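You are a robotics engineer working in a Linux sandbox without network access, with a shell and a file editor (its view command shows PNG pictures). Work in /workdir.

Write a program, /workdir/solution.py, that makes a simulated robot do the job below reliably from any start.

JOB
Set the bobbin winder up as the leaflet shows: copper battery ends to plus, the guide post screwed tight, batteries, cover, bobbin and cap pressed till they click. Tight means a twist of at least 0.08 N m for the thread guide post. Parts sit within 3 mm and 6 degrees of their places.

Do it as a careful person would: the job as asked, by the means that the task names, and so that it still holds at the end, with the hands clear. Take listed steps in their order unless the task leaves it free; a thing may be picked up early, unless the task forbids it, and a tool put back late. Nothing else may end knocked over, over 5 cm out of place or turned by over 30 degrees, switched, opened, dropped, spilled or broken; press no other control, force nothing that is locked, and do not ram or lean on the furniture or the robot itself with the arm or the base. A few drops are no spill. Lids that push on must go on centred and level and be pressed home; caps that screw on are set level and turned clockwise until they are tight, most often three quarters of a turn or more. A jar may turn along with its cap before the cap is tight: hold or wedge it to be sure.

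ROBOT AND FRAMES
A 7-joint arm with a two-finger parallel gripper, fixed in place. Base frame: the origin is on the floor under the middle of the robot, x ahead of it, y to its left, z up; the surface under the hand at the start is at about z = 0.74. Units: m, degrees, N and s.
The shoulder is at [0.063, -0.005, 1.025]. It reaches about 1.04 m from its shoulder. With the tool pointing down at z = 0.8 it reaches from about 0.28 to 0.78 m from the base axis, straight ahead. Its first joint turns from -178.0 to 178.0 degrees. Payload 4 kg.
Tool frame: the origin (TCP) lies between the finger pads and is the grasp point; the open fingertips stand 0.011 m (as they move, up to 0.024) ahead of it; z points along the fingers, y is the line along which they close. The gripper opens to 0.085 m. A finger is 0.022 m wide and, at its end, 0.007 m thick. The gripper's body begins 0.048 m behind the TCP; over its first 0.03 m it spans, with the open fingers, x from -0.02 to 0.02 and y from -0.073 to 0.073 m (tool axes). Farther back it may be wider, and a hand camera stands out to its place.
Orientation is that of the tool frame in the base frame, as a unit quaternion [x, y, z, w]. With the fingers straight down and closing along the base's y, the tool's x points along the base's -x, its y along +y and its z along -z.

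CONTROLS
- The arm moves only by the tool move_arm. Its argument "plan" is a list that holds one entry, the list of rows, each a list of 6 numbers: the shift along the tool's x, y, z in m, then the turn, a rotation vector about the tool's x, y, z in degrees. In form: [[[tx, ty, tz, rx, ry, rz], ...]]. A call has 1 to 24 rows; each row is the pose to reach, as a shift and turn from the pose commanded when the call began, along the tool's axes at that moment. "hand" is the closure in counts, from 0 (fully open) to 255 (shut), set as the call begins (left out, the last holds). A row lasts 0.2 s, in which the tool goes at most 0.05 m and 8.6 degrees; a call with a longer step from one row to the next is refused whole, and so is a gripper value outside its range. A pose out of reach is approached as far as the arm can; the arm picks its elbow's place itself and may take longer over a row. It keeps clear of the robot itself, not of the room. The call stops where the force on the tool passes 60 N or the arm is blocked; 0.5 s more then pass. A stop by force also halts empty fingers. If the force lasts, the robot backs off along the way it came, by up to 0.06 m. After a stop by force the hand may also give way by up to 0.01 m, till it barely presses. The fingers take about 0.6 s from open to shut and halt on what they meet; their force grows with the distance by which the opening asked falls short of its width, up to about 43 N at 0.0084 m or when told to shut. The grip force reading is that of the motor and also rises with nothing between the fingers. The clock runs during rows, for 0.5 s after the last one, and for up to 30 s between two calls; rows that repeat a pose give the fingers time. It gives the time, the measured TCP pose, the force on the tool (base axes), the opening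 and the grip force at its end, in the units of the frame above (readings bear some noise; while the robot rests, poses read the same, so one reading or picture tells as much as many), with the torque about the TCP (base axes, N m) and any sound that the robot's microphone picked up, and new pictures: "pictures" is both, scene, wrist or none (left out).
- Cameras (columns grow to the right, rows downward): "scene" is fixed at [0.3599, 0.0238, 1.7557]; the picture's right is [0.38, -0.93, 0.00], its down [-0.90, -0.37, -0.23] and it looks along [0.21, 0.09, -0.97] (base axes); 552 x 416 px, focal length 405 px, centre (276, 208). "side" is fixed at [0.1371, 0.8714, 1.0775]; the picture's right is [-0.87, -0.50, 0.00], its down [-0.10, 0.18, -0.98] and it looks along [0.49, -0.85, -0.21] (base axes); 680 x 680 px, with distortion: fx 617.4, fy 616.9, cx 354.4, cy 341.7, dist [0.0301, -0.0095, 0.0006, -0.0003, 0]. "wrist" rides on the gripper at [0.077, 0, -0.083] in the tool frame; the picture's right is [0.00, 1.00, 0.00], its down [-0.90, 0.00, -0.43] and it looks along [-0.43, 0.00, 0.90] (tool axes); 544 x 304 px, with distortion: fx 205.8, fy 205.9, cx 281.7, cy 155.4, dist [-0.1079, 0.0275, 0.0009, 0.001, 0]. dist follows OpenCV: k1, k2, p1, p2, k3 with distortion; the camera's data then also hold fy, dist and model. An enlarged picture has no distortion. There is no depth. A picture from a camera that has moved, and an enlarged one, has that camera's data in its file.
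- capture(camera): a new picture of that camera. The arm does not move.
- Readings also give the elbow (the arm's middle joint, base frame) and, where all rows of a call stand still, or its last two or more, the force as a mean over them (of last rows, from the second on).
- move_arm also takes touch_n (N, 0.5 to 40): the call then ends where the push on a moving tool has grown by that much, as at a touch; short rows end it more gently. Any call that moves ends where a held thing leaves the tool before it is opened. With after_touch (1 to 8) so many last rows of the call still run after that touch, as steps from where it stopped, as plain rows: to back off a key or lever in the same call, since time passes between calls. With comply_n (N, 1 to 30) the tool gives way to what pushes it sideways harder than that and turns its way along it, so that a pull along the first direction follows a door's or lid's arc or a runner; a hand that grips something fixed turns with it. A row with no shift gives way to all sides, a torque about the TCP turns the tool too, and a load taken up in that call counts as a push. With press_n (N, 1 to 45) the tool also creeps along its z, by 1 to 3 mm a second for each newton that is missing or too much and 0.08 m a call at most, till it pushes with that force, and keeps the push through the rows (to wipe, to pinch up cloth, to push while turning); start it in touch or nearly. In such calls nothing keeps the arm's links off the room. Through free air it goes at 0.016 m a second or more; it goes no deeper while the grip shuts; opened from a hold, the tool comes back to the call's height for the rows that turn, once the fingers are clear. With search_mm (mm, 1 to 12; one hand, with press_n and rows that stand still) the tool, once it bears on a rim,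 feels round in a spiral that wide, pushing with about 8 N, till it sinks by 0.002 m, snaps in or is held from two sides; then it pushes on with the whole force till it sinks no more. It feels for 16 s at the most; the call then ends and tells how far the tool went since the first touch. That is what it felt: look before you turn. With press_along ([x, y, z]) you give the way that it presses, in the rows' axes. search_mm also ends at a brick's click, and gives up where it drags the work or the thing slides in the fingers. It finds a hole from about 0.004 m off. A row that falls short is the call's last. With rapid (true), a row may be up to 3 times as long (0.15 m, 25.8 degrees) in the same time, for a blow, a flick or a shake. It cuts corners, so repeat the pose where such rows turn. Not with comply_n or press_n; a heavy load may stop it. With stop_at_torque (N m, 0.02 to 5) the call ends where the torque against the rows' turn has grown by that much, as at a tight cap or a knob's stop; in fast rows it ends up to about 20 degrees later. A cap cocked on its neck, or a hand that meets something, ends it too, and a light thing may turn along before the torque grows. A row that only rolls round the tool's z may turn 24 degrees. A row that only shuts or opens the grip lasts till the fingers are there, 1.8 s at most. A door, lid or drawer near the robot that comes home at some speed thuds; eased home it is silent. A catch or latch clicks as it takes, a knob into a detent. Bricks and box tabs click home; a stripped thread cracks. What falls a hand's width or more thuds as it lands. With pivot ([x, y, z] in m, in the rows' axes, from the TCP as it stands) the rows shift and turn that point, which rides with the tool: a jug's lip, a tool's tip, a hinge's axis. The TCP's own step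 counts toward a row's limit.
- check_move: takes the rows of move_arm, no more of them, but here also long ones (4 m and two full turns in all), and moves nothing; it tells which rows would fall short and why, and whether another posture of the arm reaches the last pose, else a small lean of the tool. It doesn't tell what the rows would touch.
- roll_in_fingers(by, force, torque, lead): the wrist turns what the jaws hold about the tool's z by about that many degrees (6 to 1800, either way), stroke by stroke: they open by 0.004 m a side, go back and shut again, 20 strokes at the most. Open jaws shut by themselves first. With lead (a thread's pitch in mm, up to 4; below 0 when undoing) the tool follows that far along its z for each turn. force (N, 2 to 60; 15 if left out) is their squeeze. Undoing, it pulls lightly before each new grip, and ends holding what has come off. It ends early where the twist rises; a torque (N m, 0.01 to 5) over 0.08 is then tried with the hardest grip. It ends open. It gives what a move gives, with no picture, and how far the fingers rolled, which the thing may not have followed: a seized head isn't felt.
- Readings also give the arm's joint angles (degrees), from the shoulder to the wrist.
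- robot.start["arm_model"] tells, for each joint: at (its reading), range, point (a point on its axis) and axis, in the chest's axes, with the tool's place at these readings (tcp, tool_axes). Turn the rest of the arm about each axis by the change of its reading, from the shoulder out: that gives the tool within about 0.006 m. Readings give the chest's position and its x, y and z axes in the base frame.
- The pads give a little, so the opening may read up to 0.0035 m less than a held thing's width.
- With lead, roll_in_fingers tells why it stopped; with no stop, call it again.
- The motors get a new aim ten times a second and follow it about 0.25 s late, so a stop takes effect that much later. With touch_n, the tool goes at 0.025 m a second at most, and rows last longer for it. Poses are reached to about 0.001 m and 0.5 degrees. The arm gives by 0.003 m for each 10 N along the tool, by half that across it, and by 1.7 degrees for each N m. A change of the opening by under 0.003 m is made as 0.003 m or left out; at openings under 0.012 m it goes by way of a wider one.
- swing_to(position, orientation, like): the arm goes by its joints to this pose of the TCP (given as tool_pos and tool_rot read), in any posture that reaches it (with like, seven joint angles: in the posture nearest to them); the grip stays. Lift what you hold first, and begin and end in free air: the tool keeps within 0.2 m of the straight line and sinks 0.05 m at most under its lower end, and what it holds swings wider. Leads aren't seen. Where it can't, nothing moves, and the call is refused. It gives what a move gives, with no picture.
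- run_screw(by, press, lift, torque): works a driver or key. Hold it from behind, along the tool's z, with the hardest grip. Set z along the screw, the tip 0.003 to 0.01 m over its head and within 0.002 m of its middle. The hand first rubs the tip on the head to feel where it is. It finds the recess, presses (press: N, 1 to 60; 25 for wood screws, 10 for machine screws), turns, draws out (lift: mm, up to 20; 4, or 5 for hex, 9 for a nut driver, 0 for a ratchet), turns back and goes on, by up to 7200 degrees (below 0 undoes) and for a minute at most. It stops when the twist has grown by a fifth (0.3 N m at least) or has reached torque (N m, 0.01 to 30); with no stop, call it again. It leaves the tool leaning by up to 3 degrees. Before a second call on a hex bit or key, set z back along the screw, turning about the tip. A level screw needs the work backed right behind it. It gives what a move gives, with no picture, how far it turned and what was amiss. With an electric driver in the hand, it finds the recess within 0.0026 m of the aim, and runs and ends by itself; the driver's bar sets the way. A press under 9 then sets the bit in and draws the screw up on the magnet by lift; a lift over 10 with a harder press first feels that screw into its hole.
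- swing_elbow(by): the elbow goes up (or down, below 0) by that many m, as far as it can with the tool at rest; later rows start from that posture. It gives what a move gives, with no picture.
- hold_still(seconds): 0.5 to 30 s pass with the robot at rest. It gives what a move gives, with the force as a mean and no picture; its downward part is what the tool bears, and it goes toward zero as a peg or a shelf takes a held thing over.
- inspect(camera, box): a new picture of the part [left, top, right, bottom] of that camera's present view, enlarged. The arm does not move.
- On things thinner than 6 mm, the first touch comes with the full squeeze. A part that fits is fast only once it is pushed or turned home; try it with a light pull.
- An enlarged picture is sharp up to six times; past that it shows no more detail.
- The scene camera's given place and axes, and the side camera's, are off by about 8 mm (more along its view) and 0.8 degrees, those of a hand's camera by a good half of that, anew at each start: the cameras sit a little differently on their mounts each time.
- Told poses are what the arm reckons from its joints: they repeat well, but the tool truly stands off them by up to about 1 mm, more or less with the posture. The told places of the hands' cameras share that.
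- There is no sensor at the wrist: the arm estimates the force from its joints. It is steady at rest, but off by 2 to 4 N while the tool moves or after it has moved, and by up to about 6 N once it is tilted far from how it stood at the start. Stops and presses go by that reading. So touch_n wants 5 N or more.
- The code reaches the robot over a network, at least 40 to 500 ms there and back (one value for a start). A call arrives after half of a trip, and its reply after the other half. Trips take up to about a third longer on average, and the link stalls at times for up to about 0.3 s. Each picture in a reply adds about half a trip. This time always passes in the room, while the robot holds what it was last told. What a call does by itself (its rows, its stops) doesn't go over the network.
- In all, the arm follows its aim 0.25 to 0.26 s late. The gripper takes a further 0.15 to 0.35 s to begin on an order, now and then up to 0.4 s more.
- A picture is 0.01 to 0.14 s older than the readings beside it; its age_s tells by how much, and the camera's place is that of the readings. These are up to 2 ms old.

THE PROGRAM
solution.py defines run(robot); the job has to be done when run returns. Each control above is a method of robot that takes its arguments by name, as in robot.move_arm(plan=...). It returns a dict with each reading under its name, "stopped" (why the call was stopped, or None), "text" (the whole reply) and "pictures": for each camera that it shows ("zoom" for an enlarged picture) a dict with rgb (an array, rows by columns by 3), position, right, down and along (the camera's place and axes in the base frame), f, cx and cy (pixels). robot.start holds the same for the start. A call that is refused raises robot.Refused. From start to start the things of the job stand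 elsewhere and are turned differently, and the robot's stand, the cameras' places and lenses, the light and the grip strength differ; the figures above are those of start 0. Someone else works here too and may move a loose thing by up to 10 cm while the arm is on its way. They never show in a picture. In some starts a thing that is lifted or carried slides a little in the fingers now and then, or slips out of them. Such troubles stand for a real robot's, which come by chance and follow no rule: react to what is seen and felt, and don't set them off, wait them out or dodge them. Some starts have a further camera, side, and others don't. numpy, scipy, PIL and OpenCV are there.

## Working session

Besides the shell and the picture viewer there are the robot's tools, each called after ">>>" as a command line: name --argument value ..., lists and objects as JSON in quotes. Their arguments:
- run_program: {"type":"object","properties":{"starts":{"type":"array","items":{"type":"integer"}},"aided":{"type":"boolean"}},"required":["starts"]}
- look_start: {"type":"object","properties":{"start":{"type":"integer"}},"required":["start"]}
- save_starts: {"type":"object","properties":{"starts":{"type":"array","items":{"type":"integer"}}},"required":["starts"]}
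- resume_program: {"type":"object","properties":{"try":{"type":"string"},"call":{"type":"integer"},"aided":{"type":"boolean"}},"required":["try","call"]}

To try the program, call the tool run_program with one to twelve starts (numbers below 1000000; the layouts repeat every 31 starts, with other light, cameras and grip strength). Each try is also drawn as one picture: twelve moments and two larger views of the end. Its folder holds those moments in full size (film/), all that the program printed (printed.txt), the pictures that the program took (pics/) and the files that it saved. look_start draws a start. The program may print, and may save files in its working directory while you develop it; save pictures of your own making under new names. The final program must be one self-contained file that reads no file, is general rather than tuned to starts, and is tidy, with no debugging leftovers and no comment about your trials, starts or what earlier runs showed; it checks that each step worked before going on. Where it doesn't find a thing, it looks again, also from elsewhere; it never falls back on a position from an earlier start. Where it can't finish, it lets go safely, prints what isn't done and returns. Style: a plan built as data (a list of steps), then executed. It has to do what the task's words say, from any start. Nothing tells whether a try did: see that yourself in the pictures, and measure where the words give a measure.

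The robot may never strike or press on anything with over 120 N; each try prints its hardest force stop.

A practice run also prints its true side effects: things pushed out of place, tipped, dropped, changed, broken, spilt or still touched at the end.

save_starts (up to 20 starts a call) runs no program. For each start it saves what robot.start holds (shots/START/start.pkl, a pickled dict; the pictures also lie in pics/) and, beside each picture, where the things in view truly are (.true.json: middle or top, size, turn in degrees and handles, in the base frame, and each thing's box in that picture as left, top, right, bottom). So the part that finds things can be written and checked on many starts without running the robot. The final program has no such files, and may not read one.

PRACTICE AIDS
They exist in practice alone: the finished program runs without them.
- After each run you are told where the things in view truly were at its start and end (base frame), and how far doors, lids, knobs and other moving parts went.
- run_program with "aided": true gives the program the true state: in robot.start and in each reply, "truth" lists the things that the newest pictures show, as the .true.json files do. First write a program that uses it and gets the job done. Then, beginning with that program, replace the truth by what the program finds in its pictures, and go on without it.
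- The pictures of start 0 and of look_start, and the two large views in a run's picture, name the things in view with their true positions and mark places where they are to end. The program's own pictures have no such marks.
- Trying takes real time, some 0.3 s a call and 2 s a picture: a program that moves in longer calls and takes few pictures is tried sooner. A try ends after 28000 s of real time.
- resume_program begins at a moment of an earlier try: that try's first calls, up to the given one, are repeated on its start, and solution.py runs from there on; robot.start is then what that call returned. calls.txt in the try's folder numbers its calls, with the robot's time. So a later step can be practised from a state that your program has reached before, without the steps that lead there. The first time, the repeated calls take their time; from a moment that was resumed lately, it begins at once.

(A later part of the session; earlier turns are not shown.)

```bash
cd /workdir; cat src/50_room.py src/60_pilot.py
```

```text
# ---------------------------------------------------------------- what is on the table

class Thing:
    """A thing on the table. Its pose is None while unknown; once mounted, `seat` is its pose on the winder."""

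    def __init__(self, name):
        self.name, self.kind, self.shape = name, KINDS[name], KINDS[name].shape
        self.pose = self.seat = None
        self.fast = False


class Room:
    """The things as last seen: what they stand on, and how near the hand may come."""

    def __init__(self, part_names):
        self.table = 0.74
        self.mat, self.leaflet, self.shirt, self.winder = map(Thing, ("mat", "leaflet", "shirt", "winder"))
        self.parts = [Thing(name) for name in part_names]
        self.vacated = []  # where the batteries lay: their chocks stay there
        self.plus = {}  # for each battery slot, the way along the winder's x to its plus mark

    def known(self):
        """The things whose poses are known; mounted parts go where the winder goes."""
        for part in self.parts:
            if part.seat:
                part.pose = self.winder.pose and self.winder.pose @ part.seat
        return [t for t in (self.mat, self.leaflet, self.shirt, self.winder, *self.parts) if t.pose is not None]

    def ground(self, points, without=None):
        """The points set down on what is under them: the table, the mat or the winder's deck."""
        heights = np.full(len(points), self.table)
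        for base in (self.mat, self.winder):
            if base.pose is not None and base is not without:
                heights[np.all(np.abs(base.pose.inv(points)[:, :2]) < base.shape.high[0, :2], axis=1)] = base.pose.p[2]
        return np.c_[points[:, :2], heights]

    def gaps(self, points, without=()):
        """The distances from a cloud of points to the table and to each thing near it."""
        gaps = [points[:, 2].min() - self.table]
        for thing in self.known():
            if thing not in without:
                local = thing.pose.inv(points)
                low, high = thing.shape.bounds
                near = local[np.all((local > low - 0.025) & (local < high + 0.025), axis=1)]
                if len(near):
                    gaps.append(thing.shape.distances(near).min() - thing.kind.berth * MM)
        return np.array(gaps)

    def elbow_room(self, spots, without=()):
        """For each spot on the ground, the distance to the nearest thing that stands on the table or mat."""
        room = np.full(len(spots), 0.2)
        for thing in self.known():
            if thing is not self.mat and thing not in without:
                room = np.minimum(room, thing.shape.distances(thing.pose.inv(spots + 0.006 * Z)).min(1))
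        return room

    def looks(self, thing):
        """The shape that a thing shows; the winder's takes in the parts mounted on it."""
        if thing is not self.winder:
            return thing.shape
        return Shape(*WINDER.pieces, *((part.seat(points), paint, 0) for part in self.parts if part.seat
                                       for points, paint, _ in part.shape.pieces))

    def read_marks(self, views):
        """Find the end of each battery slot that bears the copper plus mark."""
        def copper(x, y):
            points = self.winder.pose(grid(Pose((x * MM, y * MM, 0)), 0.004, 0.006, 0.002))
            return np.mean([np.log(view.sample(view.project(points)[0][None]) + 10) @ PAINTS["copper"] for view in views])

        self.plus = {y: 1 if copper(BAY[0] + 8, y) > copper(BAY[0] - 8, y) else -1 for y in SLOTS}

    def survey(self, thing, view, spots, pitch):
        """The orientations tried, and how well each fits the view at each spot."""
        ahead = heading(outward(spots.mean(0)) if self.mat.pose is None else self.mat.pose.R[:, 0])
        turns = thing.kind.turns(pitch, ahead)
        return turns, scan(self.looks(thing), turns, spots, view, 0.6 * pitch)

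    def hypotheses(self, thing, view, spots, pitch):
        """Differing poses that suit a view, resting about the spots: the best few, and the best of each tilt."""
        spots = self.ground(spots, without=thing)
        turns, scores = self.survey(thing, view, spots, pitch)
        rank, taken = scores.max(1), []
        for k in np.argsort(-rank):
            new_tilt = all(abs(turns[k, 2, 2] - R[2, 2]) > 0.01 for R in taken)
            new_turn = all(np.linalg.norm(turns[k] - R) > 0.6 for R in taken) and len(taken) < 4
            if rank[k] >= 0.55 * rank.max() > 0 and (new_tilt or new_turn):
                taken.append(turns[k])
                yield self.looks(thing).resting(spots[scores[k].argmax()], turns[k])

    def settle(self, thing, pose, views, reaches):
        """Fit a thing as resting squarely and, if it is a part, as propped up too: (support, pose) of the likelier."""
        shape, square = self.looks(thing), (0.02, 0.02, 2e-4, 0.1, 0.1, 20)
        fitted = fit(shape, pose, views, reaches, square if thing in self.parts else (0.02, 0.02, 0.003, 0.3, 0.3, 20))
        found = [(support(shape, fitted, views), fitted)]
        if thing in self.parts and found[0][0] < 0.9:
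            fitted = fit(shape, fitted, views, reaches, (0.02, 0.02, 0.002 * len(views), 12, 12, 20))
            points = fitted(shape.points)
            afloat = np.min(points - self.ground(points), axis=0)[2]
            if afloat < 0.003:
                fitted = fit(shape, fitted.moved(-afloat * Z), views, reaches[-3:], square)
            found.append((support(shape, fitted, views) - 0.08, fitted))
        return max(found, key=lambda pair: pair[0])

    def recognise(self, thing, views, spots, pitch):
        """A thing's best pose about the spots, with the support for it. A post is tried end for end as well."""
        poses = list(self.hypotheses(thing, views[0], spots, pitch))
        if thing.name == "post":
            poses += [pose.turned(turn(Z, 180), pose(0.008 * Z)) for pose in poses[:1]]
        reaches = pitch / MM * np.array([2, 1.3, 0.7, 0.4, 0.25])
        return max((self.settle(thing, pose, views, reaches) for pose in poses), key=lambda pair: pair[0], default=(0.0, None))

    def candidates(self, thing, view, count):
        """The likeliest places of a thing in a wide view, best first."""
        pitch = thing.kind.grain * MM
        spots = self.ground(grid(self.mat.pose, 0.29, 0.46, pitch), without=thing)
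        spots = spots[view.shows(spots) & (self.elbow_room(spots) > 0.004)]
        if self.leaflet.pose is not None:
            behind = self.leaflet.pose.inv(spots)
            spots = spots[(behind[:, 0] < 0) | (np.abs(behind[:, 1]) > LEAFLET.high[0, 1])]
        off_mat = MAT.distances(self.mat.pose.inv(spots))[:, 0]
        scores = self.survey(thing, view, spots, pitch)[1].max(0) * np.interp(off_mat, (0.09, 0.2), (1, 0.6))
        for _ in range(count):
            best = spots[scores.argmax()]
            yield best
            scores[np.linalg.norm(spots - best, axis=1) < max(0.02, 0.7 * thing.shape.radius)] = -1

    def free_spots(self, part):
        """Three roomy places on the mat, within easy reach, to set a part down."""
        spots = grid(self.mat.pose, 0.095, 0.245, 0.019)
        room = self.elbow_room(spots, (part,))
        for place in self.vacated:
            room = np.minimum(room, np.linalg.norm((spots - place)[:, :2], axis=1) - 0.02)
        reach = np.linalg.norm((spots - SHOULDER)[:, :2], axis=1)
        merit = np.where(room > part.shape.radius + 0.005, np.minimum(room, 0.08) - 0.2 * np.abs(reach - 0.55), -1)
        for _ in range(3):
            if merit.max() > -1:
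                best = spots[merit.argmax()]
                yield best
                merit[np.linalg.norm(spots - best, axis=1) < 0.07] = -1


# ---------------------------------------------------------------- getting about and finding things

SURE, LIKELY = 0.65, 0.42  # support at which a search ends at once, and at which a thing counts as seen


class Hold:
    """A part between the fingers: its pose in the tool's axes, its width, and the opening that goes round it."""

    def __init__(self, part, pose, width, gape):
        self.part, self.pose, self.width, self.gape = part, pose, width, gape
        self.seen = None  # the pose as the camera makes it out
        self.clearness = 0.0  # the support for that when the part was taken

    @property
    def openings(self):
        return self.width, self.width + self.part.kind.slack * MM


class Pilot:
    """Moves the hand about clear of everything, and keeps the room's things measured."""

    def __init__(self, robot, part_names):
        self.arm, self.room = Arm(robot), Room(part_names)
        self.scene = View(robot.start["pictures"]["scene"])
        self.hold = None

    def awkwardness(self, tool, openings, without=(), least=1 * MM):
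        """The arm's strain at a pose, plus a price for coming near things; infinite if it cannot be."""
        cost = strain(tool)
        if cost < np.inf:
            gaps = self.room.gaps(tool(np.vstack([hand_points(round(w / MM)) for w in openings])), without)
            cost += 0.4 * np.sum(np.maximum(0, 1 - (gaps - least) / 0.008) ** 2) if gaps.min() > least else np.inf
        return cost

    def route(self, start, goal):
        """The lowest and straightest poses from start to goal at which the hand and its load stay clear."""
        cloud, without = hand_points(round(self.arm.width / MM)), ()
        if self.hold:
            cloud, without = np.vstack([cloud, self.hold.pose(self.hold.part.shape.points)]), (self.hold.part,)

        def gap(pose):
            return self.room.gaps(pose(cloud), without).min()

        wanted = min(0.015, gap(start) - MM, gap(goal) - MM)
        for back, level in itertools.product((0, 0.06, 0.13), (0, 0.11, 0.14, 0.17, 0.21, 0.27)):
            stops = [start, *(self.above(pose, level, back) for pose in (start, goal) if level or back), goal]
            poses = [pose for a, b in zip(stops, stops[1:]) for pose in between(a, b, 0.03)]
            if all(strain(pose, allowance=1) < np.inf and gap(pose) > wanted for pose in poses):
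                return poses
        raise Trouble("no clear route was found")

    def above(self, pose, level, back=0.0):
        """A pose lifted to at least a level over the table, and drawn back toward the robot."""
        return pose.moved(Z * max(0, self.room.table + level - pose.p[2]) - back * outward(pose.p))

    def travel(self, goal):
        """Go to a pose. If the arm winds itself up on the way, it is lifted and swung free first."""
        arm = self.arm
        with contextlib.suppress(FellShort):
            arm.follow(self.route(arm.pose, goal))
            if arm.raise_elbow():
                return
        with contextlib.suppress(FellShort):
            arm.move(self.above(arm.pose, 0.2, 0.04))
        lofts = [self.above(goal, level, back) for level in (0.25, 0.2) for back in (0.1, 0.05, 0, -0.05)]
        arm.swing(min(lofts, key=lambda pose: self.awkwardness(pose, [arm.width], least=0.02)))
        arm.follow(self.route(arm.pose, goal))

    def look(self, point, size, over_winder=False):
        """An enlarged view that knows what stands in its way."""
        view = self.arm.look(point, size)
        if self.hold and over_winder:
            view.blocks.append((self.arm.pose @ self.hold.pose, *self.hold.part.shape.bounds))
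        return view

    def viewpoints(self, target, distance, sides=(0,), shifts=(0,)):
        """The easiest poses, shifted sideways, that show a target; the nearest first, and none if none can be."""
        def cost(poses):
            return sum(self.awkwardness(pose, [self.arm.width], least=0.015) for pose in poses)

        middles = [self.arm.aimed(target, distance, tilt, side) for tilt in range(-6, 48, 8) for side in sides]
        poses = min(([middle.moved(middle.R[:, 1] * shift) for shift in shifts] for middle in middles), key=cost)
        return sorted(poses, key=lambda pose: np.linalg.norm(pose.p - self.arm.pose.p)) if cost(poses) < np.inf else []

    def views_from(self, poses, target, size):
        views = []
        for pose in poses:
            self.travel(pose)
            views.append(self.look(target, size, over_winder=True))
        return views

    def close_views(self, target, size):
        """Two views of a point from side by side."""
        for distance in (0.21, 0.27):
            poses = self.viewpoints(target, distance, (0, 35, -35, 70, -70), (-0.045, 0.045))
            if poses:
                return self.views_from(poses, target, size)
        raise Trouble("a place could not be looked at from close by")

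    def vantages(self, places=((-0.02, 0, 0.46), (0, 0.2, 0.36), (0, -0.2, 0.36), (0.14, 0, 0.47), (-0.12, 0, 0.38))):
        """High poses that show the mat, its ends, and what is behind and before it, from (x, y, distance)."""
        mat = self.room.mat.pose
        for x, y, distance in places:
            target = mat([x, y, 0])
            side = np.clip(wrap(heading(mat.R[:, 0]) - heading(outward(target))), -40, 40)
            yield from self.viewpoints(target, distance, [side])

    def find_mat(self):
        """Look first where the scene camera looks, then to either side of that."""
        arm, room = self.arm, self.room
        hint = self.scene.on_level(self.scene.centre, room.table)
        arm.move(self.above(arm.pose, 0.36))
        for swing in (0, 35, -35, 70, -70):
            target = SHOULDER * (1, 1, 0) + 0.6 * turn(Z, swing) @ outward(hint) + room.table * Z
            arm.swing(arm.aimed(target, 0.48, 14))
            score, pose = room.recognise(room.mat, [arm.look()], grid(Pose(target), 0.25, 0.25, 0.012), 0.012)
            if score > LIKELY:
                room.mat.pose = pose if pose.R[:, 0] @ outward(pose.p) > 0 else pose.turned(turn(Z, 180))
                return
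        raise Trouble("the mat was not found")

    def map_surroundings(self):
        """Measure the mat, the leaflet behind it and the shirt beside it."""
        room = self.room
        for vantage in self.vantages(((0.1, 0, 0.47), (0.18, 0.1, 0.42), (0.18, -0.1, 0.42))):
            self.travel(vantage)
            wide = self.arm.look()
            mat = room.mat.pose = fit(MAT, Pose((*room.mat.pose.p[:2], room.table + 0.009), room.mat.pose.R), [wide],
                                      (20, 12, 6, 3), give=(0.05, 0.05, 1e-4, 0.01, 0.01, 10))
            spots = room.ground(grid(mat, 0.4, 0.6, 0.02))
            scores = room.survey(room.shirt, wide, spots, 0.02)[1][0]
            room.shirt.pose = Pose(spots[scores.argmax()]) if scores.max() > 0.4 else room.shirt.pose
            behind = grid(mat.moved(0.2 * mat.R[:, 0]), 0.1, 0.25, 0.008)
            score, pose = room.recognise(room.leaflet, [wide], behind, 0.008)
            if score > LIKELY:
                room.leaflet.pose = pose
                return

    def touch_deck(self):
        """The height of the winder's deck, felt with the shut fingertips on a bare part of it."""
        arm, deck = self.arm, self.room.winder.pose
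        tips, tools = hand_points(0), []
        for spot, lean, roll in itertools.product(BARE, (0, 10, 20), range(-90, 91, 30)):
            point = deck(np.r_[spot, 5] * MM)
            R = turn(np.cross(outward(point), Z), lean) @ turn(Z, heading(outward(point)) + roll + 180) @ DOWN
            tools.append(Pose(point - fingertip(0) * R[:, 2], R))
        tool = min(tools, key=lambda pose: self.awkwardness(pose, [0]))
        arm.jaws(0)
        self.travel(tool.moved(0.04 * Z))
        arm.move(tool.moved(0.018 * Z))
        touched = arm.feel(tool.moved(-0.028 * Z), 6)
        height = arm.pose(tips)[:, 2].min()
        arm.move(tool.moved(0.06 * Z))
        arm.jaws(WIDE_OPEN)
        if not touched:
            raise Trouble("the winder's deck was not felt")
        return height

    def calibrate(self):
        """Find how the hand camera sits on its mount, and the table's height, by viewing and touching the winder."""
        arm, room, winder, views = self.arm, self.room, self.room.winder, []
        middle = winder.pose.p
        for poses in (self.viewpoints(middle, 0.4), self.viewpoints(middle, 0.25, shifts=(-0.11, 0.11)),
                      *(self.viewpoints(middle, 0.22, [side]) or self.viewpoints(middle, 0.27, [side / 2]) for side in (80, -80))):
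            views += self.views_from(poses, middle, 0.2)
        winder.pose = fit(WINDER, winder.pose, views, (22, 16, 11, 7, 4, 2, 1), (0.02, 0.02, 3e-4, 0.1, 0.1, 10), mount=True)
        if support(WINDER, winder.pose, views) < SURE:
            raise Trouble("the views of the winder do not agree")
        deck = self.touch_deck()
        winder.pose = fit(WINDER, winder.pose, views, (1, 3, 2, 1, 0.6), (0.02, 0.02, 1e-5, 0.02, 0.02, 10),
                          anchor=Pose((*winder.pose.p[:2], deck), turn(Z, heading(winder.pose.R[:, 0]))), mount=True)
        arm.mount = views[0].mount
        room.read_marks(views)
        foot = deck + WINDER.bounds[0][2]
        room.table = min(foot, foot - 0.009, key=lambda level: abs(level - room.table))

    def seek(self, thing, not_at=()):
        """Search the table for a thing, from one vantage after another."""
        thing.pose, pitch, best = None, thing.kind.grain * MM / 3, (LIKELY, None)
        for vantage in self.vantages():
            self.travel(vantage)
            for spot in self.room.candidates(thing, self.arm.look(), 6):
                if all(np.linalg.norm((spot - place)[:2]) > 0.02 for place in not_at) and best[0] < SURE:
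                    view = self.arm.look(spot, 2.2 * thing.shape.radius + 0.02)
                    found = self.room.recognise(thing, [view], grid(Pose(spot), 9 * pitch, 9 * pitch, pitch), pitch)
                    best = max(best, found, key=lambda pair: pair[0])
            if best[0] >= SURE:
                break
        thing.pose = best[1]
        if not thing.pose:
            raise Trouble(f"the {thing.name} was not found")

    def locate(self, thing):
        """Measure a thing from close by; search for it if it is not where it was last seen."""
        pitch, not_at = thing.kind.grain * MM / 3, []
        for _ in range(4):
            if thing.pose is None:
                self.seek(thing, not_at[1:])
            place = thing.pose.p
            views = self.close_views(place, 2 * thing.shape.radius + 0.035)
            score, pose = self.room.recognise(thing, views, grid(Pose(place), 0.022, 0.022, pitch), pitch)
            if score > LIKELY:
                thing.pose = pose
                return
            thing.pose = None
            not_at.append(place)
        raise Trouble(f"the {thing.name} was not found")

    def confirm(self, thing, point, size):
        """Check in one view that a thing is still in its place, and touch its pose up. Tells whether it is."""
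        shape, view = self.room.looks(thing), self.look(point, size, over_winder=True)
        pose = fit(shape, thing.pose, [view], (4, 2.5, 1.5, 0.8, 0.5), give=(0.01, 0.01, 1e-4, 0.02, 0.02, 5))
        if support(shape, pose, [view]) < LIKELY:
            return False
        thing.pose = pose
        return True

    def survey(self):
        """Find everything before anything is touched. A part that is missed is sought again at its step."""
        self.find_mat()
        self.map_surroundings()
        self.seek(self.room.winder)
        self.calibrate()
        self.map_surroundings()
        for part in sorted(self.room.parts, key=lambda part: -part.shape.radius):
            try:
                self.seek(part)
            except Trouble:
                continue
```

```bash
cd /workdir; cat src/70_job.py; cat exp/dev.py
```

```text
# ---------------------------------------------------------------- handling the parts

@dataclass(frozen=True)
class Step:
    """One step of the leaflet; lengths are in mm.

    seat: the part's middle on the winder. clear: how far over its seat it is free of the winder.
    enters: how near to its seat it sinks once it has entered rightly. finish: click, screw or rest.
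    """
    words: str
    part: str
    seat: tuple
    clear: float
    enters: float
    finish: str

    @property
    def slants(self):
        """The slants of the fingers to the part's axis that suit the seat, in groups from the best on."""
        if self.finish == "screw":
            return [0], [0, 4], [0, 4, 8]
        return [range(60, 121, 5) if self.part == "battery" else range(0, 21, 5)]


PLAN = [
    Step("press the first battery in, copper end to plus", "battery", (BAY[0], SLOTS[0], 11.5), 13, 8, "click"),
    Step("press the second battery in, copper end to plus", "battery", (BAY[0], SLOTS[1], 11.5), 13, 8, "click"),
    Step("press the cover on", "cover", (*BAY, 12), 19, 9, "click"),
    Step("screw the guide post tight", "post", (*STUD, 19), 10, 6.3, "screw"),
    Step("press the bobbin on its spindle", "bobbin", (*SPINDLE, 13.3), 13, 6, "click"),
    Step("put the spool on its pin", "spool", (*PIN, 21), 55, 8, "rest"),
    Step("press the cap on", "cap", (*PIN, 50), 13, 7, "click"),
]
TIGHT = 0.12  # N m: half as much again as the job asks
HOVER = 0.05  # m over a grasp


class Job(Pilot):
    """Carries out steps: takes a part, turns it the right way up if need be, mounts it and checks it."""

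    def easiest(self, options, openings, part, limit=np.inf):
        """Of (price, tool pose, anything) options, the least awkward one, as (cost, tool pose, anything)."""
        best = (limit, None, None)
        for floor, price, tool, extra in sorted(((o[0] + strain(o[1]), *o) for o in options), key=lambda o: o[0]):
            if floor >= best[0]:
                break
            cost = price + self.awkwardness(tool, openings, (part,))
            if cost < best[0] and strain(tool.moved(0.08 * Z), allowance=1) < np.inf:
                best = (cost, tool, extra)
        return best

    def placing(self, hold, targets):
        """The easiest way to bring a held part to one of the targets: (cost, tool pose, the part's pose)."""
        poses = [target @ spin for target in targets for spin in hold.part.kind.spins()]
        return self.easiest([(0, pose @ hold.pose.inv, pose) for pose in poses], hold.openings, hold.part)

    def grasping(self, part, targets, slants):
        """The easiest grasp with which a part can also be brought to one of the targets: (tool pose, hold)."""
        kind, best = part.kind, (np.inf, None)
        level = part.pose if kind.widths[0] else part.pose @ Pose(R=turn(Z, heading(part.pose.R.T @ Z)))
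        for (spare, surcharge), (width, grasp) in itertools.product(((11, 0), (5, 1)), list(kind.grasps(slants))):
            price = surcharge + 0.5 * (width != kind.widths[1] * MM)
            options = []
            for pose in (level @ spin for spin in kind.spins()):
                tool = pose @ grasp
                cant = tool.R[2, 1]
                overlap = -kind.bite * tool.axis[2] + 7 * abs(tool.R[2, 0])
                options += [(price + 0.12 * lift + cant ** 2, tool.moved(lift * MM * (Z - cant * tool.R[:, 1])), pose)
                            for lift in np.arange(0, overlap - 1.5, 2) if tool.axis[2] < 0]
            cost, tool, pose = self.easiest(options, (width, width + spare * MM), part, best[0])
            if tool:
                hold = Hold(part, tool.inv @ pose, width, width + spare * MM)
                best = min(best, (cost + self.placing(hold, targets)[0], (tool, hold)), key=lambda pair: pair[0])
        return best[1]

    def spots(self, part, upright):
        """Poses on free places of the mat: upright, or lying with the top end more or less toward the robot."""
        return [part.shape.resting(spot, R) for spot in self.room.free_spots(part) for R in
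                ([np.eye(3)] if upright else
                 [turn(Z, heading(-outward(spot)) + swing) @ turn(Y, 90) for swing in (-50, 0, 50)])]

    def pick(self, tool, hold):
        """Take a part, and note how it sits in the fingers."""
        arm, part = self.arm, hold.part
        arm.jaws(hold.gape)
        self.travel(tool.moved(HOVER * Z))
        part.pose = tool @ hold.pose
        if not self.confirm(part, part.pose.p, 2 * part.shape.radius + 0.02):
            raise Trouble(f"the {part.name} is no longer where it was")
        tool = part.pose @ hold.pose.inv
        arm.move(tool.moved(0.02 * Z))
        if arm.feel(tool, 8, step=0.003):
            raise Trouble(f"the fingers met something on the way to the {part.name}")
        arm.jaws(0)
        if abs(arm.width - hold.width) > 0.003:
            arm.jaws(max(hold.gape, arm.width + 0.005))
            raise Trouble(f"the {part.name} was not gripped as planned")
        taken = arm.pose.inv @ part.pose
        across = taken.R[:, np.abs(taken.R[1]).argmax()]
        hold.pose = Pose(taken.p * (1, 0, 1), align(across * np.sign(across[1]), Y) @ taken.R)
        hold.clearness, hold.seen = self.see_held(hold, hold.pose, (2, 1.2, 0.7, 0.4))
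        self.hold = hold
        if part.name == "battery":
            self.room.vacated.append(part.pose.p)
        arm.move(tool.moved(HOVER * Z), step=0.015)

    def see_held(self, hold, guess, reaches):
        """The support for the held part, and its pose in the tool's axes as the camera sees it."""
        tool, shape = self.arm.pose, hold.part.shape
        view = self.arm.look(tool(guess.p), 2 * shape.radius + 0.012)
        view.lenience = 0.25
        pose = fit(shape, tool @ guess, [view], reaches, give=(0.004, 3e-4, 0.004, 0.3, 8, 0.3), frame=tool.R)
        return support(shape, pose, [view]), tool.inv @ pose

    def check_hold(self):
        """Follow a part that has slid in the fingers."""
        hold = self.hold
        score, seen = max((self.see_held(hold, hold.seen, reaches) for reaches in
                           ((1.2, 0.7, 0.4), (6, 4, 2, 1.2, 0.7, 0.4))), key=lambda pair: pair[0])
        if score < 0.45 * hold.clearness:
            raise Trouble(f"the {hold.part.name} has shifted in the fingers")
        if np.linalg.norm(seen.p - hold.seen.p) > 0.6 * MM or np.linalg.norm(turn_of(seen.R @ hold.seen.R.T)) > 2:
            hold.pose, hold.seen = seen @ hold.seen.inv @ hold.pose, seen

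    def let_go(self):
        """Open the fingers a little and lift them off."""
        arm, hold, self.hold = self.arm, self.hold, None
        arm.jaws(max(hold.width, arm.width) + hold.part.kind.slack * MM)
        hold.part.pose = arm.pose @ hold.pose
        arm.move(arm.pose.moved(HOVER * Z), step=0.012)

    def set_down(self, targets, checked=True):
        """Set the held part down on one of the targets."""
        _, tool, target = self.placing(self.hold, targets)
        if tool is None:
            raise Trouble(f"there is no room to set the {self.hold.part.name} down")
        self.travel(tool.moved(0.035 * Z))
        if checked:
            self.check_hold()
            tool = target @ self.hold.pose.inv
            self.arm.move(tool.moved(0.01 * Z))
        self.arm.feel(tool.moved(-0.008 * Z), 6, step=0.0012)
        self.let_go()

    def seat_of(self, step):
        """A step's seat in the winder's axes; a battery's copper end goes to the plus mark."""
        R = turn(Y, 90 * self.room.plus[step.seat[1]]) if step.part == "battery" else None
        return Pose(np.array(step.seat) * MM, R)

    def way_for(self, step, part):
        """A grasp that suits the seat, or else one to set the part down in a better way: (grasp, where to)."""
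        seats = [self.room.winder.pose @ self.seat_of(step)]
        ways = [(seats, slants) for slants in step.slants]
        ways += [(self.spots(part, True), range(0, 126, 5))] * (step.part != "battery")
        ways += [(self.spots(part, False), range(0, 141, 10))] * (step.part != "cover")
        for targets, slants in ways:
            grasp = self.grasping(part, targets, slants)
            if grasp:
                return grasp, None if targets is seats else targets
        raise Trouble(f"the {part.name} cannot be reached")

    def fetch(self, step, part):
        """Get the part into the fingers in a way that suits its seat, by way of the mat if need be."""
        for _ in range(4):
            self.locate(part)
            grasp, stopover = self.way_for(step, part)
            self.pick(*grasp)
            if not stopover:
                return
            self.set_down(stopover)
        raise Trouble(f"the {part.name} could not be turned the right way")

    def line_up(self, step):
        """Bring the held part over its seat and measure both there. Gives the tool's pose with the part home."""
        winder = self.room.winder
        for _ in range(3):
            _, tool, target = self.placing(self.hold, [winder.pose @ self.seat_of(step)])
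            if tool is None:
                raise Trouble(f"the {step.part} cannot be brought to its seat as it is held")
            seat = winder.pose.inv @ target
            self.travel(tool.moved((step.clear + 25) * MM * Z))
            self.check_hold()
            if self.confirm(winder, (target.p + winder.pose.p) / 2, 0.13):
                return winder.pose @ seat @ self.hold.pose.inv
            self.locate(winder)
        raise Trouble("the winder was not found under the hand")

    def enter(self, step, home):
        """Lower the part till it rests, trying round about if it lands on a rim."""
        arm = self.arm
        ring = [turn(Z, a) @ X * r * MM for r in (1.3, 2.6) for a in (0, 180, 60, 240, 120, 300)]
        arm.move(home.moved((step.clear + 12) * MM * Z))
        for shift in [np.zeros(3), *ring]:
            aim = home.moved(shift)
            arm.move(aim.moved((step.clear + 3) * MM * Z))
            if not arm.feel(aim.moved(-0.008 * Z), 6, step=0.0015):
                raise Trouble(f"the {step.part} met no seat")
            if arm.pose.p[2] - home.p[2] < step.enters * MM:
                return
            arm.move(Pose((*arm.pose.p[:2], home.p[2] + (step.clear + 6) * MM), arm.pose.R))
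        raise Trouble(f"the {step.part} would not enter its seat")

    def press(self, forces):
        """Press straight down, harder each time, till something clicks. Tells whether it has."""
        clicks = self.arm.clicks
        for force in forces:
            self.arm.feel(self.arm.pose.moved(-(12 + 0.35 * force) * MM * Z), force, step=MM)
            if self.arm.clicks > clicks:
                return True
        return False

    def screw(self, part):
        """Turn the post clockwise in strokes as long as there is room for, till it is tight."""
        arm, begin = self.arm, self.arm.pose
        longest = 140 if angle(begin.axis, -Z) < 2.5 else 30
        stroke = 30
        while stroke < longest and self.awkwardness(begin @ Pose(R=turn(Z, stroke + 10)), [0.033], (part,)) < np.inf:
            stroke += 10
        for _ in range(1700 // stroke):
            if arm.twist(stroke, TIGHT):
                return True
            arm.move(Pose((*begin.p[:2], arm.pose.p[2]), begin.R))
        return False

    def height_over_seat(self, part):
        """How far a mounted part stands over its seat, seen from two sides; None if it is not there."""
        winder = self.room.winder
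        views = self.close_views(winder.pose(part.seat.p), 0.11)
        winder.pose = fit(self.room.looks(winder), winder.pose, views, (5, 3, 1.5, 0.8, 0.5), (0.01, 0.01, 0.002, 1, 1, 5))
        pose = fit(part.shape, winder.pose @ part.seat, views, (4, 2.5, 1.5, 0.8, 0.5), (0.001, 0.001, 0.005, 1, 1, 1))
        return (winder.pose.inv(pose.p) - part.seat.p)[2] if support(part.shape, pose, views) > 0.3 else None

    def finish_again(self, step, part, height):
        """Go back to a part that is in its seat but not home: turn it further, or press on it with shut fingers."""
        screwed = step.finish == "screw"
        pose = (self.room.winder.pose @ part.seat).moved(max(0, height) * Z)
        top = pose.p + ((part.shape.points @ pose.R[2]).max() + fingertip(0)) * Z
        tools = [pose @ spin @ grasp for spin in part.kind.spins() for width, grasp in part.kind.grasps(step.slants[-1])]
        opening = part.kind.widths[1] * MM + 0.011 if screwed else 0
        tool = self.easiest([(angle(t.axis, -Z) / 5, t if screwed else Pose(top, t.R), None) for t in tools], [opening], part)[1]
        if tool is None:
            raise Trouble(f"the {part.name} cannot be reached on its seat")
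        self.arm.jaws(opening)
        self.travel(tool.moved(0.035 * Z))
        self.arm.move(tool.moved(0.015 * Z))
        self.arm.feel(tool, 6)
        done = self.screw(part) if screwed else self.press((25, 42))
        self.arm.move(self.arm.pose.moved(HOVER * Z), step=0.012)
        return done

    def mount(self, step, part):
        """One attempt at a step, up to the check that it has worked."""
        if not part.seat:
            self.fetch(step, part)
            clicks = self.arm.clicks
            self.enter(step, self.line_up(step))
            part.seat = self.seat_of(step)
            if step.finish == "screw":
                part.fast = self.screw(part)
            else:
                part.fast = step.finish == "rest" or self.arm.clicks > clicks or self.press((14, 24, 34))
            self.let_go()
        for tries_left in (2, 1, 0):
            height = self.height_over_seat(part)
            if height is None:
                part.seat, part.pose, part.fast = None, None, False
                raise Trouble(f"the {part.name} is not on its seat")
            if part.fast and height < 3 * MM:
                return
            if tries_left:
                part.fast = self.finish_again(step, part, height) or part.fast
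        raise Trouble(f"the {part.name} would not go home")

    def recover(self):
        """Get the hand up and empty, setting down what it still holds."""
        arm, hold = self.arm, self.hold
        if hold and arm.width < hold.width - 0.004:
            hold.part.pose = self.hold = None
        elif hold and hold.part.seat:
            self.let_go()
        arm.move(self.above(arm.pose, 0.13), step=0.012)
        if self.hold:
            self.set_down(self.spots(hold.part, True) + self.spots(hold.part, False), checked=False)

    def carry_out(self, step, part):
        """Do a step, starting afresh after each trouble."""
        for tries_left in range(5, -1, -1):
            try:
                self.mount(step, part)
                return
            except Trouble as trouble:
                print(f"{step.words}: {trouble}")
                self.recover()
                if not tries_left:
                    raise


def run(robot):
    job = Job(robot, [step.part for step in PLAN])
    done = 0
    try:
        job.survey()
        for step, part in zip(PLAN, job.room.parts):
            job.carry_out(step, part)
            done += 1
        job.travel(next(job.vantages()))
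    except (Trouble, robot.Refused) as trouble:
        print(f"Stopped: {trouble}.")
    print("Not done: " + "; ".join(step.words for step in PLAN[done:]) if done < len(PLAN) else "All steps are done.")


# ======== dev wrapper
import time as _time, traceback as _tb, pickle as _pk
np.set_printoptions(precision=1, suppress=True, linewidth=200, floatmode='fixed')
_S = dict(clock=0, truth={}, ims=[], calls=0, rooms=[], job=None, recs=[], inseek=0)
_NAMES = {'battery': 'battery', 'cover': 'battery cover', 'post': 'thread guide post', 'bobbin': 'empty bobbin', 'spool': 'winding spool', 'cap': 'spool cap', 'winder': 'bobbin winder'}
_print = print
def _p(*a):
    with open('dev.txt', 'a') as f: _print(f"{_S['clock']:.0f}#{_S['calls']}", *a, file=f)
def print(*a): _p('>>>', *a); _print(*a)
def _v(v, k=1000, d=1): return '(' + ' '.join(f"{x * k:.{d}f}" for x in v) + ')'
def _P(pose): return 'None' if pose is None else f"{_v(pose.p, d=0)} t{angle(pose.axis, Z):.0f} az{heading(pose.axis if angle(pose.axis, Z) > 20 else pose.R[:, 0]):.0f}"
def _T(tool): s = stance(tool); return f"{_v(s[:3], d=0)} t{angle(tool.axis, -Z):.0f} r{s[5]:.0f}"
def _true(name, p):
    c = [t for t in _S['truth'].get(_NAMES.get(name), [])]
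    if not c or p is None: return ''
    t = min(c, key=lambda t: np.linalg.norm(t['centre'] - p))
    return f"err{_v(p - t['centre'])} tt{t.get('tilt')}"
class _Robot:
    def __init__(s, r): s.r = r; s.start = r.start; s.Refused = r.Refused
    def __getattr__(s, n):
        def f(**k):
            r = getattr(s.r, n)(**k); _S['calls'] += 1
            _S['clock'] = r.get('clock', _S['clock'])
            g = {}
            for t in r.get('truth', []): g.setdefault(t['name'], []).append(t)
            job = _S['job']; held = job and job.hold and _NAMES[job.hold.part.name]
            for name, ts in g.items():
                old = _S['truth'].get(name)
                if old and name != 'battery' and name not in (held, _S.get('washeld')) and np.linalg.norm(np.subtract(old[0]['centre'], ts[0]['centre'])) > 0.004:
                    _p('MOVED', name, _v(old[0]['centre'], d=0), _v(ts[0]['centre'], d=0))
            if held: _S['washeld'] = held
            elif _S.get('washeld') in g: _S['washeld'] = None
            _S['truth'].update(g)
            if 'joint angles' in r: _S['q'] = r['joint angles']
            ex = [l for l in r['text'].split('\n') if l.startswith(('heard', 'stopped')) or 'out of reach' in l]
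            ex = [l[:90] for l in ex if 'as much as was asked' not in l and l != 'heard: snap' and n != 'swing_elbow' and 'the twist at' not in l]
            if ex: _p('!!', n, ex, 'w', r.get('width'), 'q', _v(_S.get('q'), 1, 0))
            return r
        return f
def _draw(view, shape, pose, tag):
    im = np.clip(view.rgb[..., ::-1] * 1.1, 0, 255).astype(np.uint8).copy()
    o = shape.outline(pose, view, 7)
    if len(o):
        d, c = view.edges(o, 3)
        for p, dd, cc in zip(o.pixel, d, c): cv2.circle(im, tuple((p * 16).astype(int)), 20, (0, 255, 0) if cc > 0.5 and abs(dd) < 2 else (0, 0, 255), -1, cv2.LINE_AA, 4)
    im = cv2.resize(im[:, 72:472], (300, 228), interpolation=cv2.INTER_AREA)
    cv2.putText(im, f"#{_S['calls']} {tag}", (2, 12), 0, 0.42, (0, 0, 0), 3); cv2.putText(im, f"#{_S['calls']} {tag}", (2, 12), 0, 0.42, (0, 255, 255), 1)
    _S['ims'].append((_S['calls'], im))
_support = support
def support(shape, pose, views):
    s = _support(shape, pose, views); _S['last'] = (s, shape, pose, views); return s
def _wrap(cls, name, say, pre=lambda s, a: None):
    f = getattr(cls, name)
    def g(self, *a, **k):
        t = _time.process_time(); before = pre(self, a)
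        try: r = f(self, *a, **k)
        except Trouble:
            if name == 'seek': _S['inseek'] = 0; _p('seek FAILED', a[0].name, ' '.join(_S['recs']))
            raise
        m = say(self, a, r, before)
        if m: _p(name, m, f"[{_time.process_time() - t:.0f}s]" if _time.process_time() - t > 4 else '')
        return r
    setattr(cls, name, g)
def _rec(s, a, r, b):
    if r[1] is not None and (r[0] > 0.4 or not _S['inseek']): _draw(a[1][-1], s.looks(a[0]), r[1], f"{a[0].name} {len(a[1])}v {r[0]:.2f}")
    if _S['inseek']: _S['recs'].append(f"{r[0] * 100:.0f}"); return
    return f"{a[0].name} {r[0]:.2f} {_P(r[1])} {_true(a[0].name, r[1] and r[1].p)}"
_wrap(Room, 'recognise', _rec)
_wrap(Pilot, 'seek', lambda s, a, r, b: (_S.update(inseek=0), f"{a[0].name} {' '.join(_S['recs'])} {_P(a[0].pose)} {_true(a[0].name, a[0].pose.p)}")[1], lambda s, a: _S.update(inseek=1, recs=[]))
def _last(tag):
    sc, shape, pose, views = _S['last']; _draw(views[-1], shape, pose, f"{tag} {sc:.2f}"); return f"{sc:.2f}"
_wrap(Pilot, 'calibrate', lambda s, a, r, b: f"{_last('calib')} mount {_v(s.arm.mount.p)} {_v(turn_of(s.arm.mount.R), 1)} table {s.room.table * 1000:.1f} W {_P(s.room.winder.pose)} {_true('winder', s.room.winder.pose.p)} plus {list(s.room.plus.values())}")
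_wrap(Pilot, 'confirm', lambda s, a, r, b: f"{a[0].name} {r} {_last('confirm')} {_v(_S['last'][2].p - b.p)} {turn_of(_S['last'][2].R @ b.R.T)[2]:.1f}", lambda s, a: a[0].pose)
def _dump(s, a):
    r = s.room; f = lambda p: None if p is None else (p.p, p.R)
    _S['rooms'].append(dict(call=_S['calls'], step=PLAN.index(a[0]), table=r.table, tool=f(s.arm.pose), vacated=list(r.vacated), things=[(f(t.pose), f(t.seat)) for t in (r.mat, r.leaflet, r.shirt, r.winder, *r.parts)]))
_wrap(Job, 'way_for', lambda s, a, r, b: f"{a[1].name} {'via mat' if r[1] else 'direct'} {_T(r[0][0])} slant{angle(r[0][1].pose.axis, -Z):.0f} w{r[0][1].width * 1000:.0f}/{r[0][1].gape * 1000:.0f}", _dump)
_wrap(Job, 'pick', lambda s, a, r, b: f"{_last('held')} d{_v(a[1].seen.p - a[1].pose.p)} {turn_of(a[1].seen.R @ a[1].pose.R.T)[1]:.1f} w{s.arm.width * 1000:.1f}")
def _held(s, a, r, b): _S['held'] = max(_S.get('held') or (0,), (r[0], _S['last'], r[1], a[1]), key=lambda t: t[0])
_wrap(Job, 'see_held', _held)
def _check(s, a, r, b):
    sc, _S['last'], seen, was = _S['held']; return f"{_last('held')} d{_v(seen.p - was.p)} {turn_of(seen.R @ was.R.T)[1]:.1f} w{s.arm.width * 1000:.1f}"
_wrap(Job, 'check_hold', _check, lambda s, a: _S.update(held=None))
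_wrap(Job, 'line_up', lambda s, a, r, b: (_S.update(home=r), f"{_T(r)} q{_v(_S.get('q'), 1, 0)}")[1])
_wrap(Job, 'set_down', lambda s, a, r, b: f"{_T(s.arm.pose)}")
def _feel(s, a, r, b):
    h = _S.get('home')
    near = h is not None and np.linalg.norm((s.pose.p - h.p)[:2]) < 0.006
    if a[1] == 8 and not r: return
    return f"{a[1]}N {'touch' if r else 'none'} " + (f"home{_v(s.pose.p - h.p)}" if near else f"goal{_v(s.pose.p - a[0].p)}") + ' SNAP' * (s.clicks > b)
_wrap(Arm, 'feel', _feel, lambda s, a: s.clicks)
_wrap(Arm, 'twist', lambda s, a, r, b: _S['tw'].append(f"{a[0]}:{(s.pose.p[2] - _S['home'].p[2]) * 1000:.1f}"))
_wrap(Job, 'screw', lambda s, a, r, b: f"{r} n{len(_S['tw'])} {' '.join(_S['tw'][:2])} .. {' '.join(_S['tw'][-2:])}", lambda s, a: _S.update(tw=[]))
_wrap(Job, 'height_over_seat', lambda s, a, r, b: f"{a[0].name} {_last('seat')} {r is not None} off{_v(s.room.winder.pose.inv(_S['last'][2].p) - a[0].seat.p)} {_true(a[0].name, _S['last'][2].p)}")
_wrap(Job, 'finish_again', lambda s, a, r, b: f"{r}")
_wrap(Pilot, 'survey', lambda s, a, r, b: f"shirt {_P(s.room.shirt.pose)}", lambda s, a: _S.update(job=s))
_init = View.__init__
def _vinit(s, picture, *a, **k): _init(s, picture, *a, **k); s.picture = picture
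View.__init__ = _vinit
def _f(p): return None if p is None else (p.p, p.R)
def _pack(v): return dict({k: x for k, x in v.picture.items() if k != 'rgb'}, png=cv2.imencode('.png', np.asarray(v.picture['rgb']))[1], mount=_f(v.mount), blocks=[(_f(p), a, b) for p, a, b in v.blocks])
def _state(r): return dict(table=r.table, things=[(_f(t.pose), _f(t.seat)) for t in (r.mat, r.leaflet, r.shirt, r.winder, *r.parts)])
_S['vis'] = []
def _keep(s, a, r, b):
    if len(a[1]) < 2 or r[1] is None: return
    _S['vis'].append(dict(call=_S['calls'], name=a[0].name, views=[_pack(v) for v in a[1]], spots=a[2], pitch=a[3], room=_state(s), truth=_S['truth'].get(_NAMES.get(a[0].name)), got=(r[0], _f(r[1]))))
    each = [fit(s.looks(a[0]), r[1], [v], (2, 1, 0.5), (0.02, 0.02, 1e-5, 0.01, 0.01, 10)).p for v in a[1]]
    return f"split {_v(each[0] - each[1])}" if np.linalg.norm(each[0] - each[1]) > 0.0007 else None
_wrap(Room, 'recognise', _keep)
_wrap(Arm, 'swing', lambda s, a, r, b: f"{_T(a[0])} from q{_v(b, 1, 0)} to q{_v(s.joints, 1, 0)}", lambda s, a: s.joints)
_wrap(Arm, 'raise_elbow', lambda s, a, r, b: f"{r} {_S['clock'] - b[1]:.1f}s q{_v(b[0], 1, 0)} to q{_v(s.joints, 1, 0)}" if not r or abs(s.joints[2]) > 30 or (b[0] is not s.joints and _S.setdefault('el', []).append(1) is None and len(_S['el']) < 3) else None, lambda s, a: (s.joints, _S['clock']))
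_wrap(Pilot, 'touch_deck', lambda s, a, r, b: f"{r * 1000:.1f} seen {s.room.winder.pose.p[2] * 1000:.1f}")
_run = run
def run(robot):
    try: _run(_Robot(robot))
    except Exception: _tb.print_exc(); _p('CRASH', _tb.format_exc()[-400:])
    finally:
        _pk.dump(_S['rooms'], open('rooms.pkl', 'wb'))
        _pk.dump([(c, cv2.imencode('.jpg', im)[1]) for c, im in _S['ims']], open('ims.pkl', 'wb'))
        _pk.dump(_S['vis'], open('vis.pkl', 'wb'))
        _p('cpu', round(_time.process_time()))
```

```bash
cd /workdir; ls runs | tail -12; cat tools/sh.py; for d in runs/019*; do echo $d; ls $d | head -20; done 2>/dev/null | head -40
```

```text
016_start73
017_start62
018_start62
018_start63
018_start65
018_start69
019_start63
019_start67
019_start68
019_start69
019_start70
019_start73
# usage: sh.py run:from-to [run:from-to ...] -> v/a.jpg
import sys,pickle,cv2,glob,numpy as np
ims=[]
for a in sys.argv[1:]:
    r,rg=a.split(':'); lo,hi=(rg.split('-')*2)[:2]
    d=sorted(glob.glob(f'/workdir/runs/*{r}' if '_' in r else f'/workdir/runs/*_start{r}'))[-1]
    ims+=[cv2.imdecode(b,1) for c,b in pickle.load(open(d+'/ims.pkl','rb')) if int(lo)<=c<=int(hi)]
n=min(5,len(ims)); ims+=[ims[0]*0]*(-len(ims)%n)
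cv2.imwrite('/workdir/v/a.jpg',np.vstack([np.hstack(ims[i:i+n]) for i in range(0,len(ims),n)])); print(len(ims))
runs/019_start63
calls.txt
dev.txt
film
film.png
ims.pkl
pics
printed.txt
rooms.pkl
solution.py
vis.pkl
runs/019_start67
calls.txt
dev.txt
film
film.png
ims.pkl
pics
printed.txt
rooms.pkl
solution.py
vis.pkl
runs/019_start68
calls.txt
dev.txt
film
film.png
ims.pkl
pics
printed.txt
rooms.pkl
solution.py
vis.pkl
runs/019_start69
calls.txt
dev.txt
film
film.png
ims.pkl
pics
```

>>> run_program --starts '[74,75,76,77,78,79]' --aided true

```text
start 74: the program ran to its end; ended at 465 s after 270 calls; force stops 0; side effects: none; picture: runs/020_start74/film.png
truly, at the start (base frame, m): bobbin winder middle [0.652, 0.178, 0.791], turned 41.0 degrees; winding spool middle [0.571, 0.387, 0.77], turned 68.0 degrees; battery middle [0.552, -0.002, 0.756], turned -95.0 degrees; battery middle [0.601, -0.006, 0.756], turned -95.0 degrees; battery cover middle [0.699, 0.018, 0.761], turned -156.0 degrees; thread guide post middle [0.464, 0.338, 0.751], turned -167.0 degrees; empty bobbin middle [0.621, 0.314, 0.755], turned 17.0 degrees; spool cap middle [0.491, 0.224, 0.748], turned 64.0 degrees
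truly, at the end (base frame, m): bobbin winder middle [0.653, 0.179, 0.791], turned 41.0 degrees; winding spool middle [0.598, 0.162, 0.8], turned 51.0 degrees; battery middle [0.68, 0.221, 0.79], turned 41.0 degrees; battery middle [0.696, 0.202, 0.79], turned 41.0 degrees; battery cover middle [0.688, 0.212, 0.791], turned -139.0 degrees; thread guide post middle [0.621, 0.116, 0.798], turned 120.0 degrees; empty bobbin middle [0.66, 0.153, 0.793], turned 9.0 degrees; spool cap middle [0.598, 0.162, 0.83], turned 34.0 degrees; bobbin winder board middle [0.641, 0.181, 0.746], turned -95.0 degrees
All steps are done.

start 75: the program ran to its end; ended at 475 s after 283 calls; force stops 0; side effects: none; picture: runs/020_start75/film.png
truly, at the start (base frame, m): bobbin winder middle [0.534, 0.12, 0.791], turned -64.0 degrees; winding spool middle [0.672, 0.123, 0.77], turned -149.0 degrees; battery middle [0.524, -0.051, 0.756], turned -86.0 degrees; battery middle [0.574, -0.047, 0.756], turned -86.0 degrees; battery cover middle [0.713, -0.082, 0.761], turned 176.0 degrees; thread guide post middle [0.653, 0.051, 0.76], turned 73.0 degrees; empty bobbin middle [0.639, 0.264, 0.755], turned 17.0 degrees; spool cap middle [0.654, 0.388, 0.757], turned 79.0 degrees; bobbin winder board middle [0.584, 0.144, 0.746], turned -86.0 degrees
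truly, at the end (base frame, m): bobbin winder middle [0.534, 0.121, 0.791], turned -64.0 degrees; winding spool middle [0.532, 0.177, 0.8], turned -137.0 degrees; battery middle [0.568, 0.084, 0.79], turned -64.0 degrees; battery middle [0.545, 0.073, 0.79], turned -64.0 degrees; battery cover middle [0.556, 0.079, 0.791], turned 116.0 degrees; thread guide post middle [0.481, 0.169, 0.798], turned -27.0 degrees; empty bobbin middle [0.507, 0.121, 0.793], turned -21.0 degrees; spool cap middle [0.532, 0.178, 0.83], turned 48.0 degrees; bobbin winder board middle [0.584, 0.144, 0.746], turned -86.0 degrees; bobbin winder leaflet middle [0.872, 0.283, 0.873], turned -82.0 degrees
All steps are done.

start 76: the program ran to its end; ended at 583 s after 364 calls; force stops 0; side effects: none; picture: runs/020_start76/film.png
truly, at the start (base frame, m): bobbin winder middle [0.514, 0.251, 0.791], turned -90.0 degrees; winding spool middle [0.378, 0.385, 0.761], turned -105.0 degrees; battery middle [0.46, 0.061, 0.756], turned -90.0 degrees; battery middle [0.51, 0.061, 0.756], turned -90.0 degrees; battery cover middle [0.634, 0.249, 0.761], turned 79.0 degrees; thread guide post middle [0.362, 0.062, 0.751], turned 101.0 degrees; empty bobbin middle [0.67, 0.347, 0.746], turned -2.0 degrees; spool cap middle [0.572, 0.388, 0.757], turned -150.0 degrees; bobbin winder board middle [0.534, 0.251, 0.746], turned -90.0 degrees; bobbin winder leaflet middle [0.8, 0.345, 0.873], turned -91.0 degrees
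truly, at the end (base frame, m): bobbin winder middle [0.514, 0.251, 0.791], turned -90.0 degrees; winding spool middle [0.539, 0.302, 0.8], turned 173.0 degrees; battery middle [0.529, 0.203, 0.79], turned -90.0 degrees; battery middle [0.504, 0.203, 0.79], turned -90.0 degrees; battery cover middle [0.516, 0.203, 0.791], turned 90.0 degrees; thread guide post middle [0.489, 0.317, 0.798], turned -132.0 degrees; empty bobbin middle [0.491, 0.263, 0.793], turned 89.0 degrees; spool cap middle [0.539, 0.303, 0.83], turned -171.0 degrees; bobbin winder board middle [0.534, 0.251, 0.746], turned -90.0 degrees; bobbin winder leaflet middle [0.8, 0.345, 0.873], turned -91.0 degrees
press the cover on: the part has slipped out of the fingers
screw the guide post tight: the part has slipped out of the fingers
screw the guide post tight: the part has slipped out of the fingers
put the spool on its pin: the part has slipped out of the fingers
All steps are done.

start 77: the program ran to its end; ended at 547 s after 289 calls; force stops 0; side effects: none; picture: runs/020_start77/film.png
truly, at the start (base frame, m): bobbin winder middle [0.581, 0.179, 0.791], turned 23.0 degrees; winding spool middle [0.641, 0.44, 0.77], turned 84.0 degrees; battery middle [0.495, 0.024, 0.756], turned -90.0 degrees; battery middle [0.545, 0.024, 0.756], turned -90.0 degrees; battery cover middle [0.692, -0.035, 0.759], turned 19.0 degrees; thread guide post middle [0.368, 0.242, 0.751], turned -74.0 degrees; empty bobbin middle [0.644, 0.398, 0.755], turned 105.0 degrees; spool cap middle [0.388, 0.429, 0.748], turned 6.0 degrees; teal t-shirt middle [0.747, -0.221, 0.768], its own corners (two of the hem, then the upper outer ends) [[0.684, -0.203, 0.742], [0.713, -0.29,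 0.742], [0.743, -0.317, 0.741], [0.703, -0.138, 0.741]], the middle of its top edge [0.847, -0.242, 0.742], 20% lying open; bobbin winder board middle [0.568, 0.214, 0.746], turned -90.0 degrees
truly, at the end (base frame, m): bobbin winder middle [0.582, 0.18, 0.791], turned 23.0 degrees; winding spool middle [0.524, 0.182, 0.8], turned 78.0 degrees; battery middle [0.62, 0.212, 0.79], turned 23.0 degrees; battery middle [0.63, 0.188, 0.79], turned 23.0 degrees; battery cover middle [0.625, 0.2, 0.791], turned 23.0 degrees; thread guide post middle [0.531, 0.13, 0.798], turned 158.0 degrees; empty bobbin middle [0.58, 0.153, 0.793], turned 58.0 degrees; spool cap middle [0.524, 0.182, 0.83], turned -42.0 degrees; bobbin winder board middle [0.568, 0.214, 0.746], turned -90.0 degrees; bobbin winder leaflet middle [0.824, 0.367, 0.873], turned -87.0 degrees
press the cap on: the cap is no longer where it was
All steps are done.

start 78: the program ran to its end; ended at 478 s after 301 calls; force stops 0; side effects: none; picture: runs/020_start78/film.png
truly, at the start (base frame, m): bobbin winder middle [0.634, 0.188, 0.791], turned -173.0 degrees; winding spool middle [0.667, 0.026, 0.77], turned 2.0 degrees; battery middle [0.52, -0.008, 0.756], turned -93.0 degrees; battery middle [0.57, -0.01, 0.756], turned -93.0 degrees; battery cover middle [0.595, -0.1, 0.759], turned -179.0 degrees; thread guide post middle [0.436, 0.447, 0.751], turned -35.0 degrees; empty bobbin middle [0.602, 0.286, 0.755], turned 175.0 degrees; spool cap middle [0.43, 0.14, 0.748], turned 133.0 degrees; bobbin winder board middle [0.603, 0.179, 0.746], turned -93.0 degrees
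truly, at the end (base frame, m): bobbin winder middle [0.635, 0.188, 0.791], turned -174.0 degrees; winding spool middle [0.689, 0.169, 0.8], turned 21.0 degrees; battery middle [0.589, 0.168, 0.79], turned -174.0 degrees; battery middle [0.587, 0.194, 0.79], turned -174.0 degrees; battery cover middle [0.588, 0.181, 0.791], turned -174.0 degrees; thread guide post middle [0.698, 0.221, 0.798], turned 155.0 degrees; empty bobbin middle [0.645, 0.213, 0.793], turned 174.0 degrees; spool cap middle [0.69, 0.17, 0.83], turned 131.0 degrees; bobbin winder board middle [0.603, 0.179, 0.746], turned -93.0 degrees; bobbin winder leaflet middle [0.867, 0.29, 0.873], turned -94.0 degrees
All steps are done.

start 79: the program ran to its end; ended at 229 s after 179 calls; force stops 0; side effects: none; picture: runs/020_start79/film.png
truly, at the start (base frame, m): bobbin winder middle [0.402, 0.482, 0.791], turned 62.0 degrees; winding spool middle [0.494, 0.278, 0.761], turned -13.0 degrees; battery middle [0.594, 0.376, 0.756], turned -2.0 degrees; battery middle [0.596, 0.426, 0.756], turned -2.0 degrees; battery cover middle [0.607, 0.302, 0.757], turned 30.0 degrees; thread guide post middle [0.213, 0.276, 0.751], turned 4.0 degrees; empty bobbin middle [0.209, 0.57, 0.755], turned 28.0 degrees; spool cap middle [0.262, 0.371, 0.757], turned 29.0 degrees; bobbin winder leaflet middle [0.281, 0.729, 0.873], turned 0.0 degrees; bobbin winder board middle [0.407, 0.457, 0.746], turned -2.0 degrees
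truly, at the end (base frame, m): bobbin winder middle [0.402, 0.482, 0.791], turned 62.0 degrees; winding spool middle [0.494, 0.278, 0.761], turned -13.0 degrees; battery middle [0.412, 0.531, 0.79], turned 62.0 degrees; battery middle [0.434, 0.519, 0.79], turned 61.0 degrees; battery cover middle [0.423, 0.525, 0.791], turned 62.0 degrees; thread guide post middle [0.213, 0.276, 0.751], turned 4.0 degrees; empty bobbin middle [0.209, 0.57, 0.755], turned 28.0 degrees; spool cap middle [0.262, 0.371, 0.757], turned 29.0 degrees; bobbin winder board middle [0.407, 0.457, 0.746], turned -2.0 degrees
press the cover on: the cover is no longer where it was
screw the guide post tight: the arm could not swing round
screw the guide post tight: the arm could not swing round
Stopped: a pose was out of reach.
Not done: screw the guide post tight; press the bobbin on its spindle; put the spool on its pin; press the cap on
```

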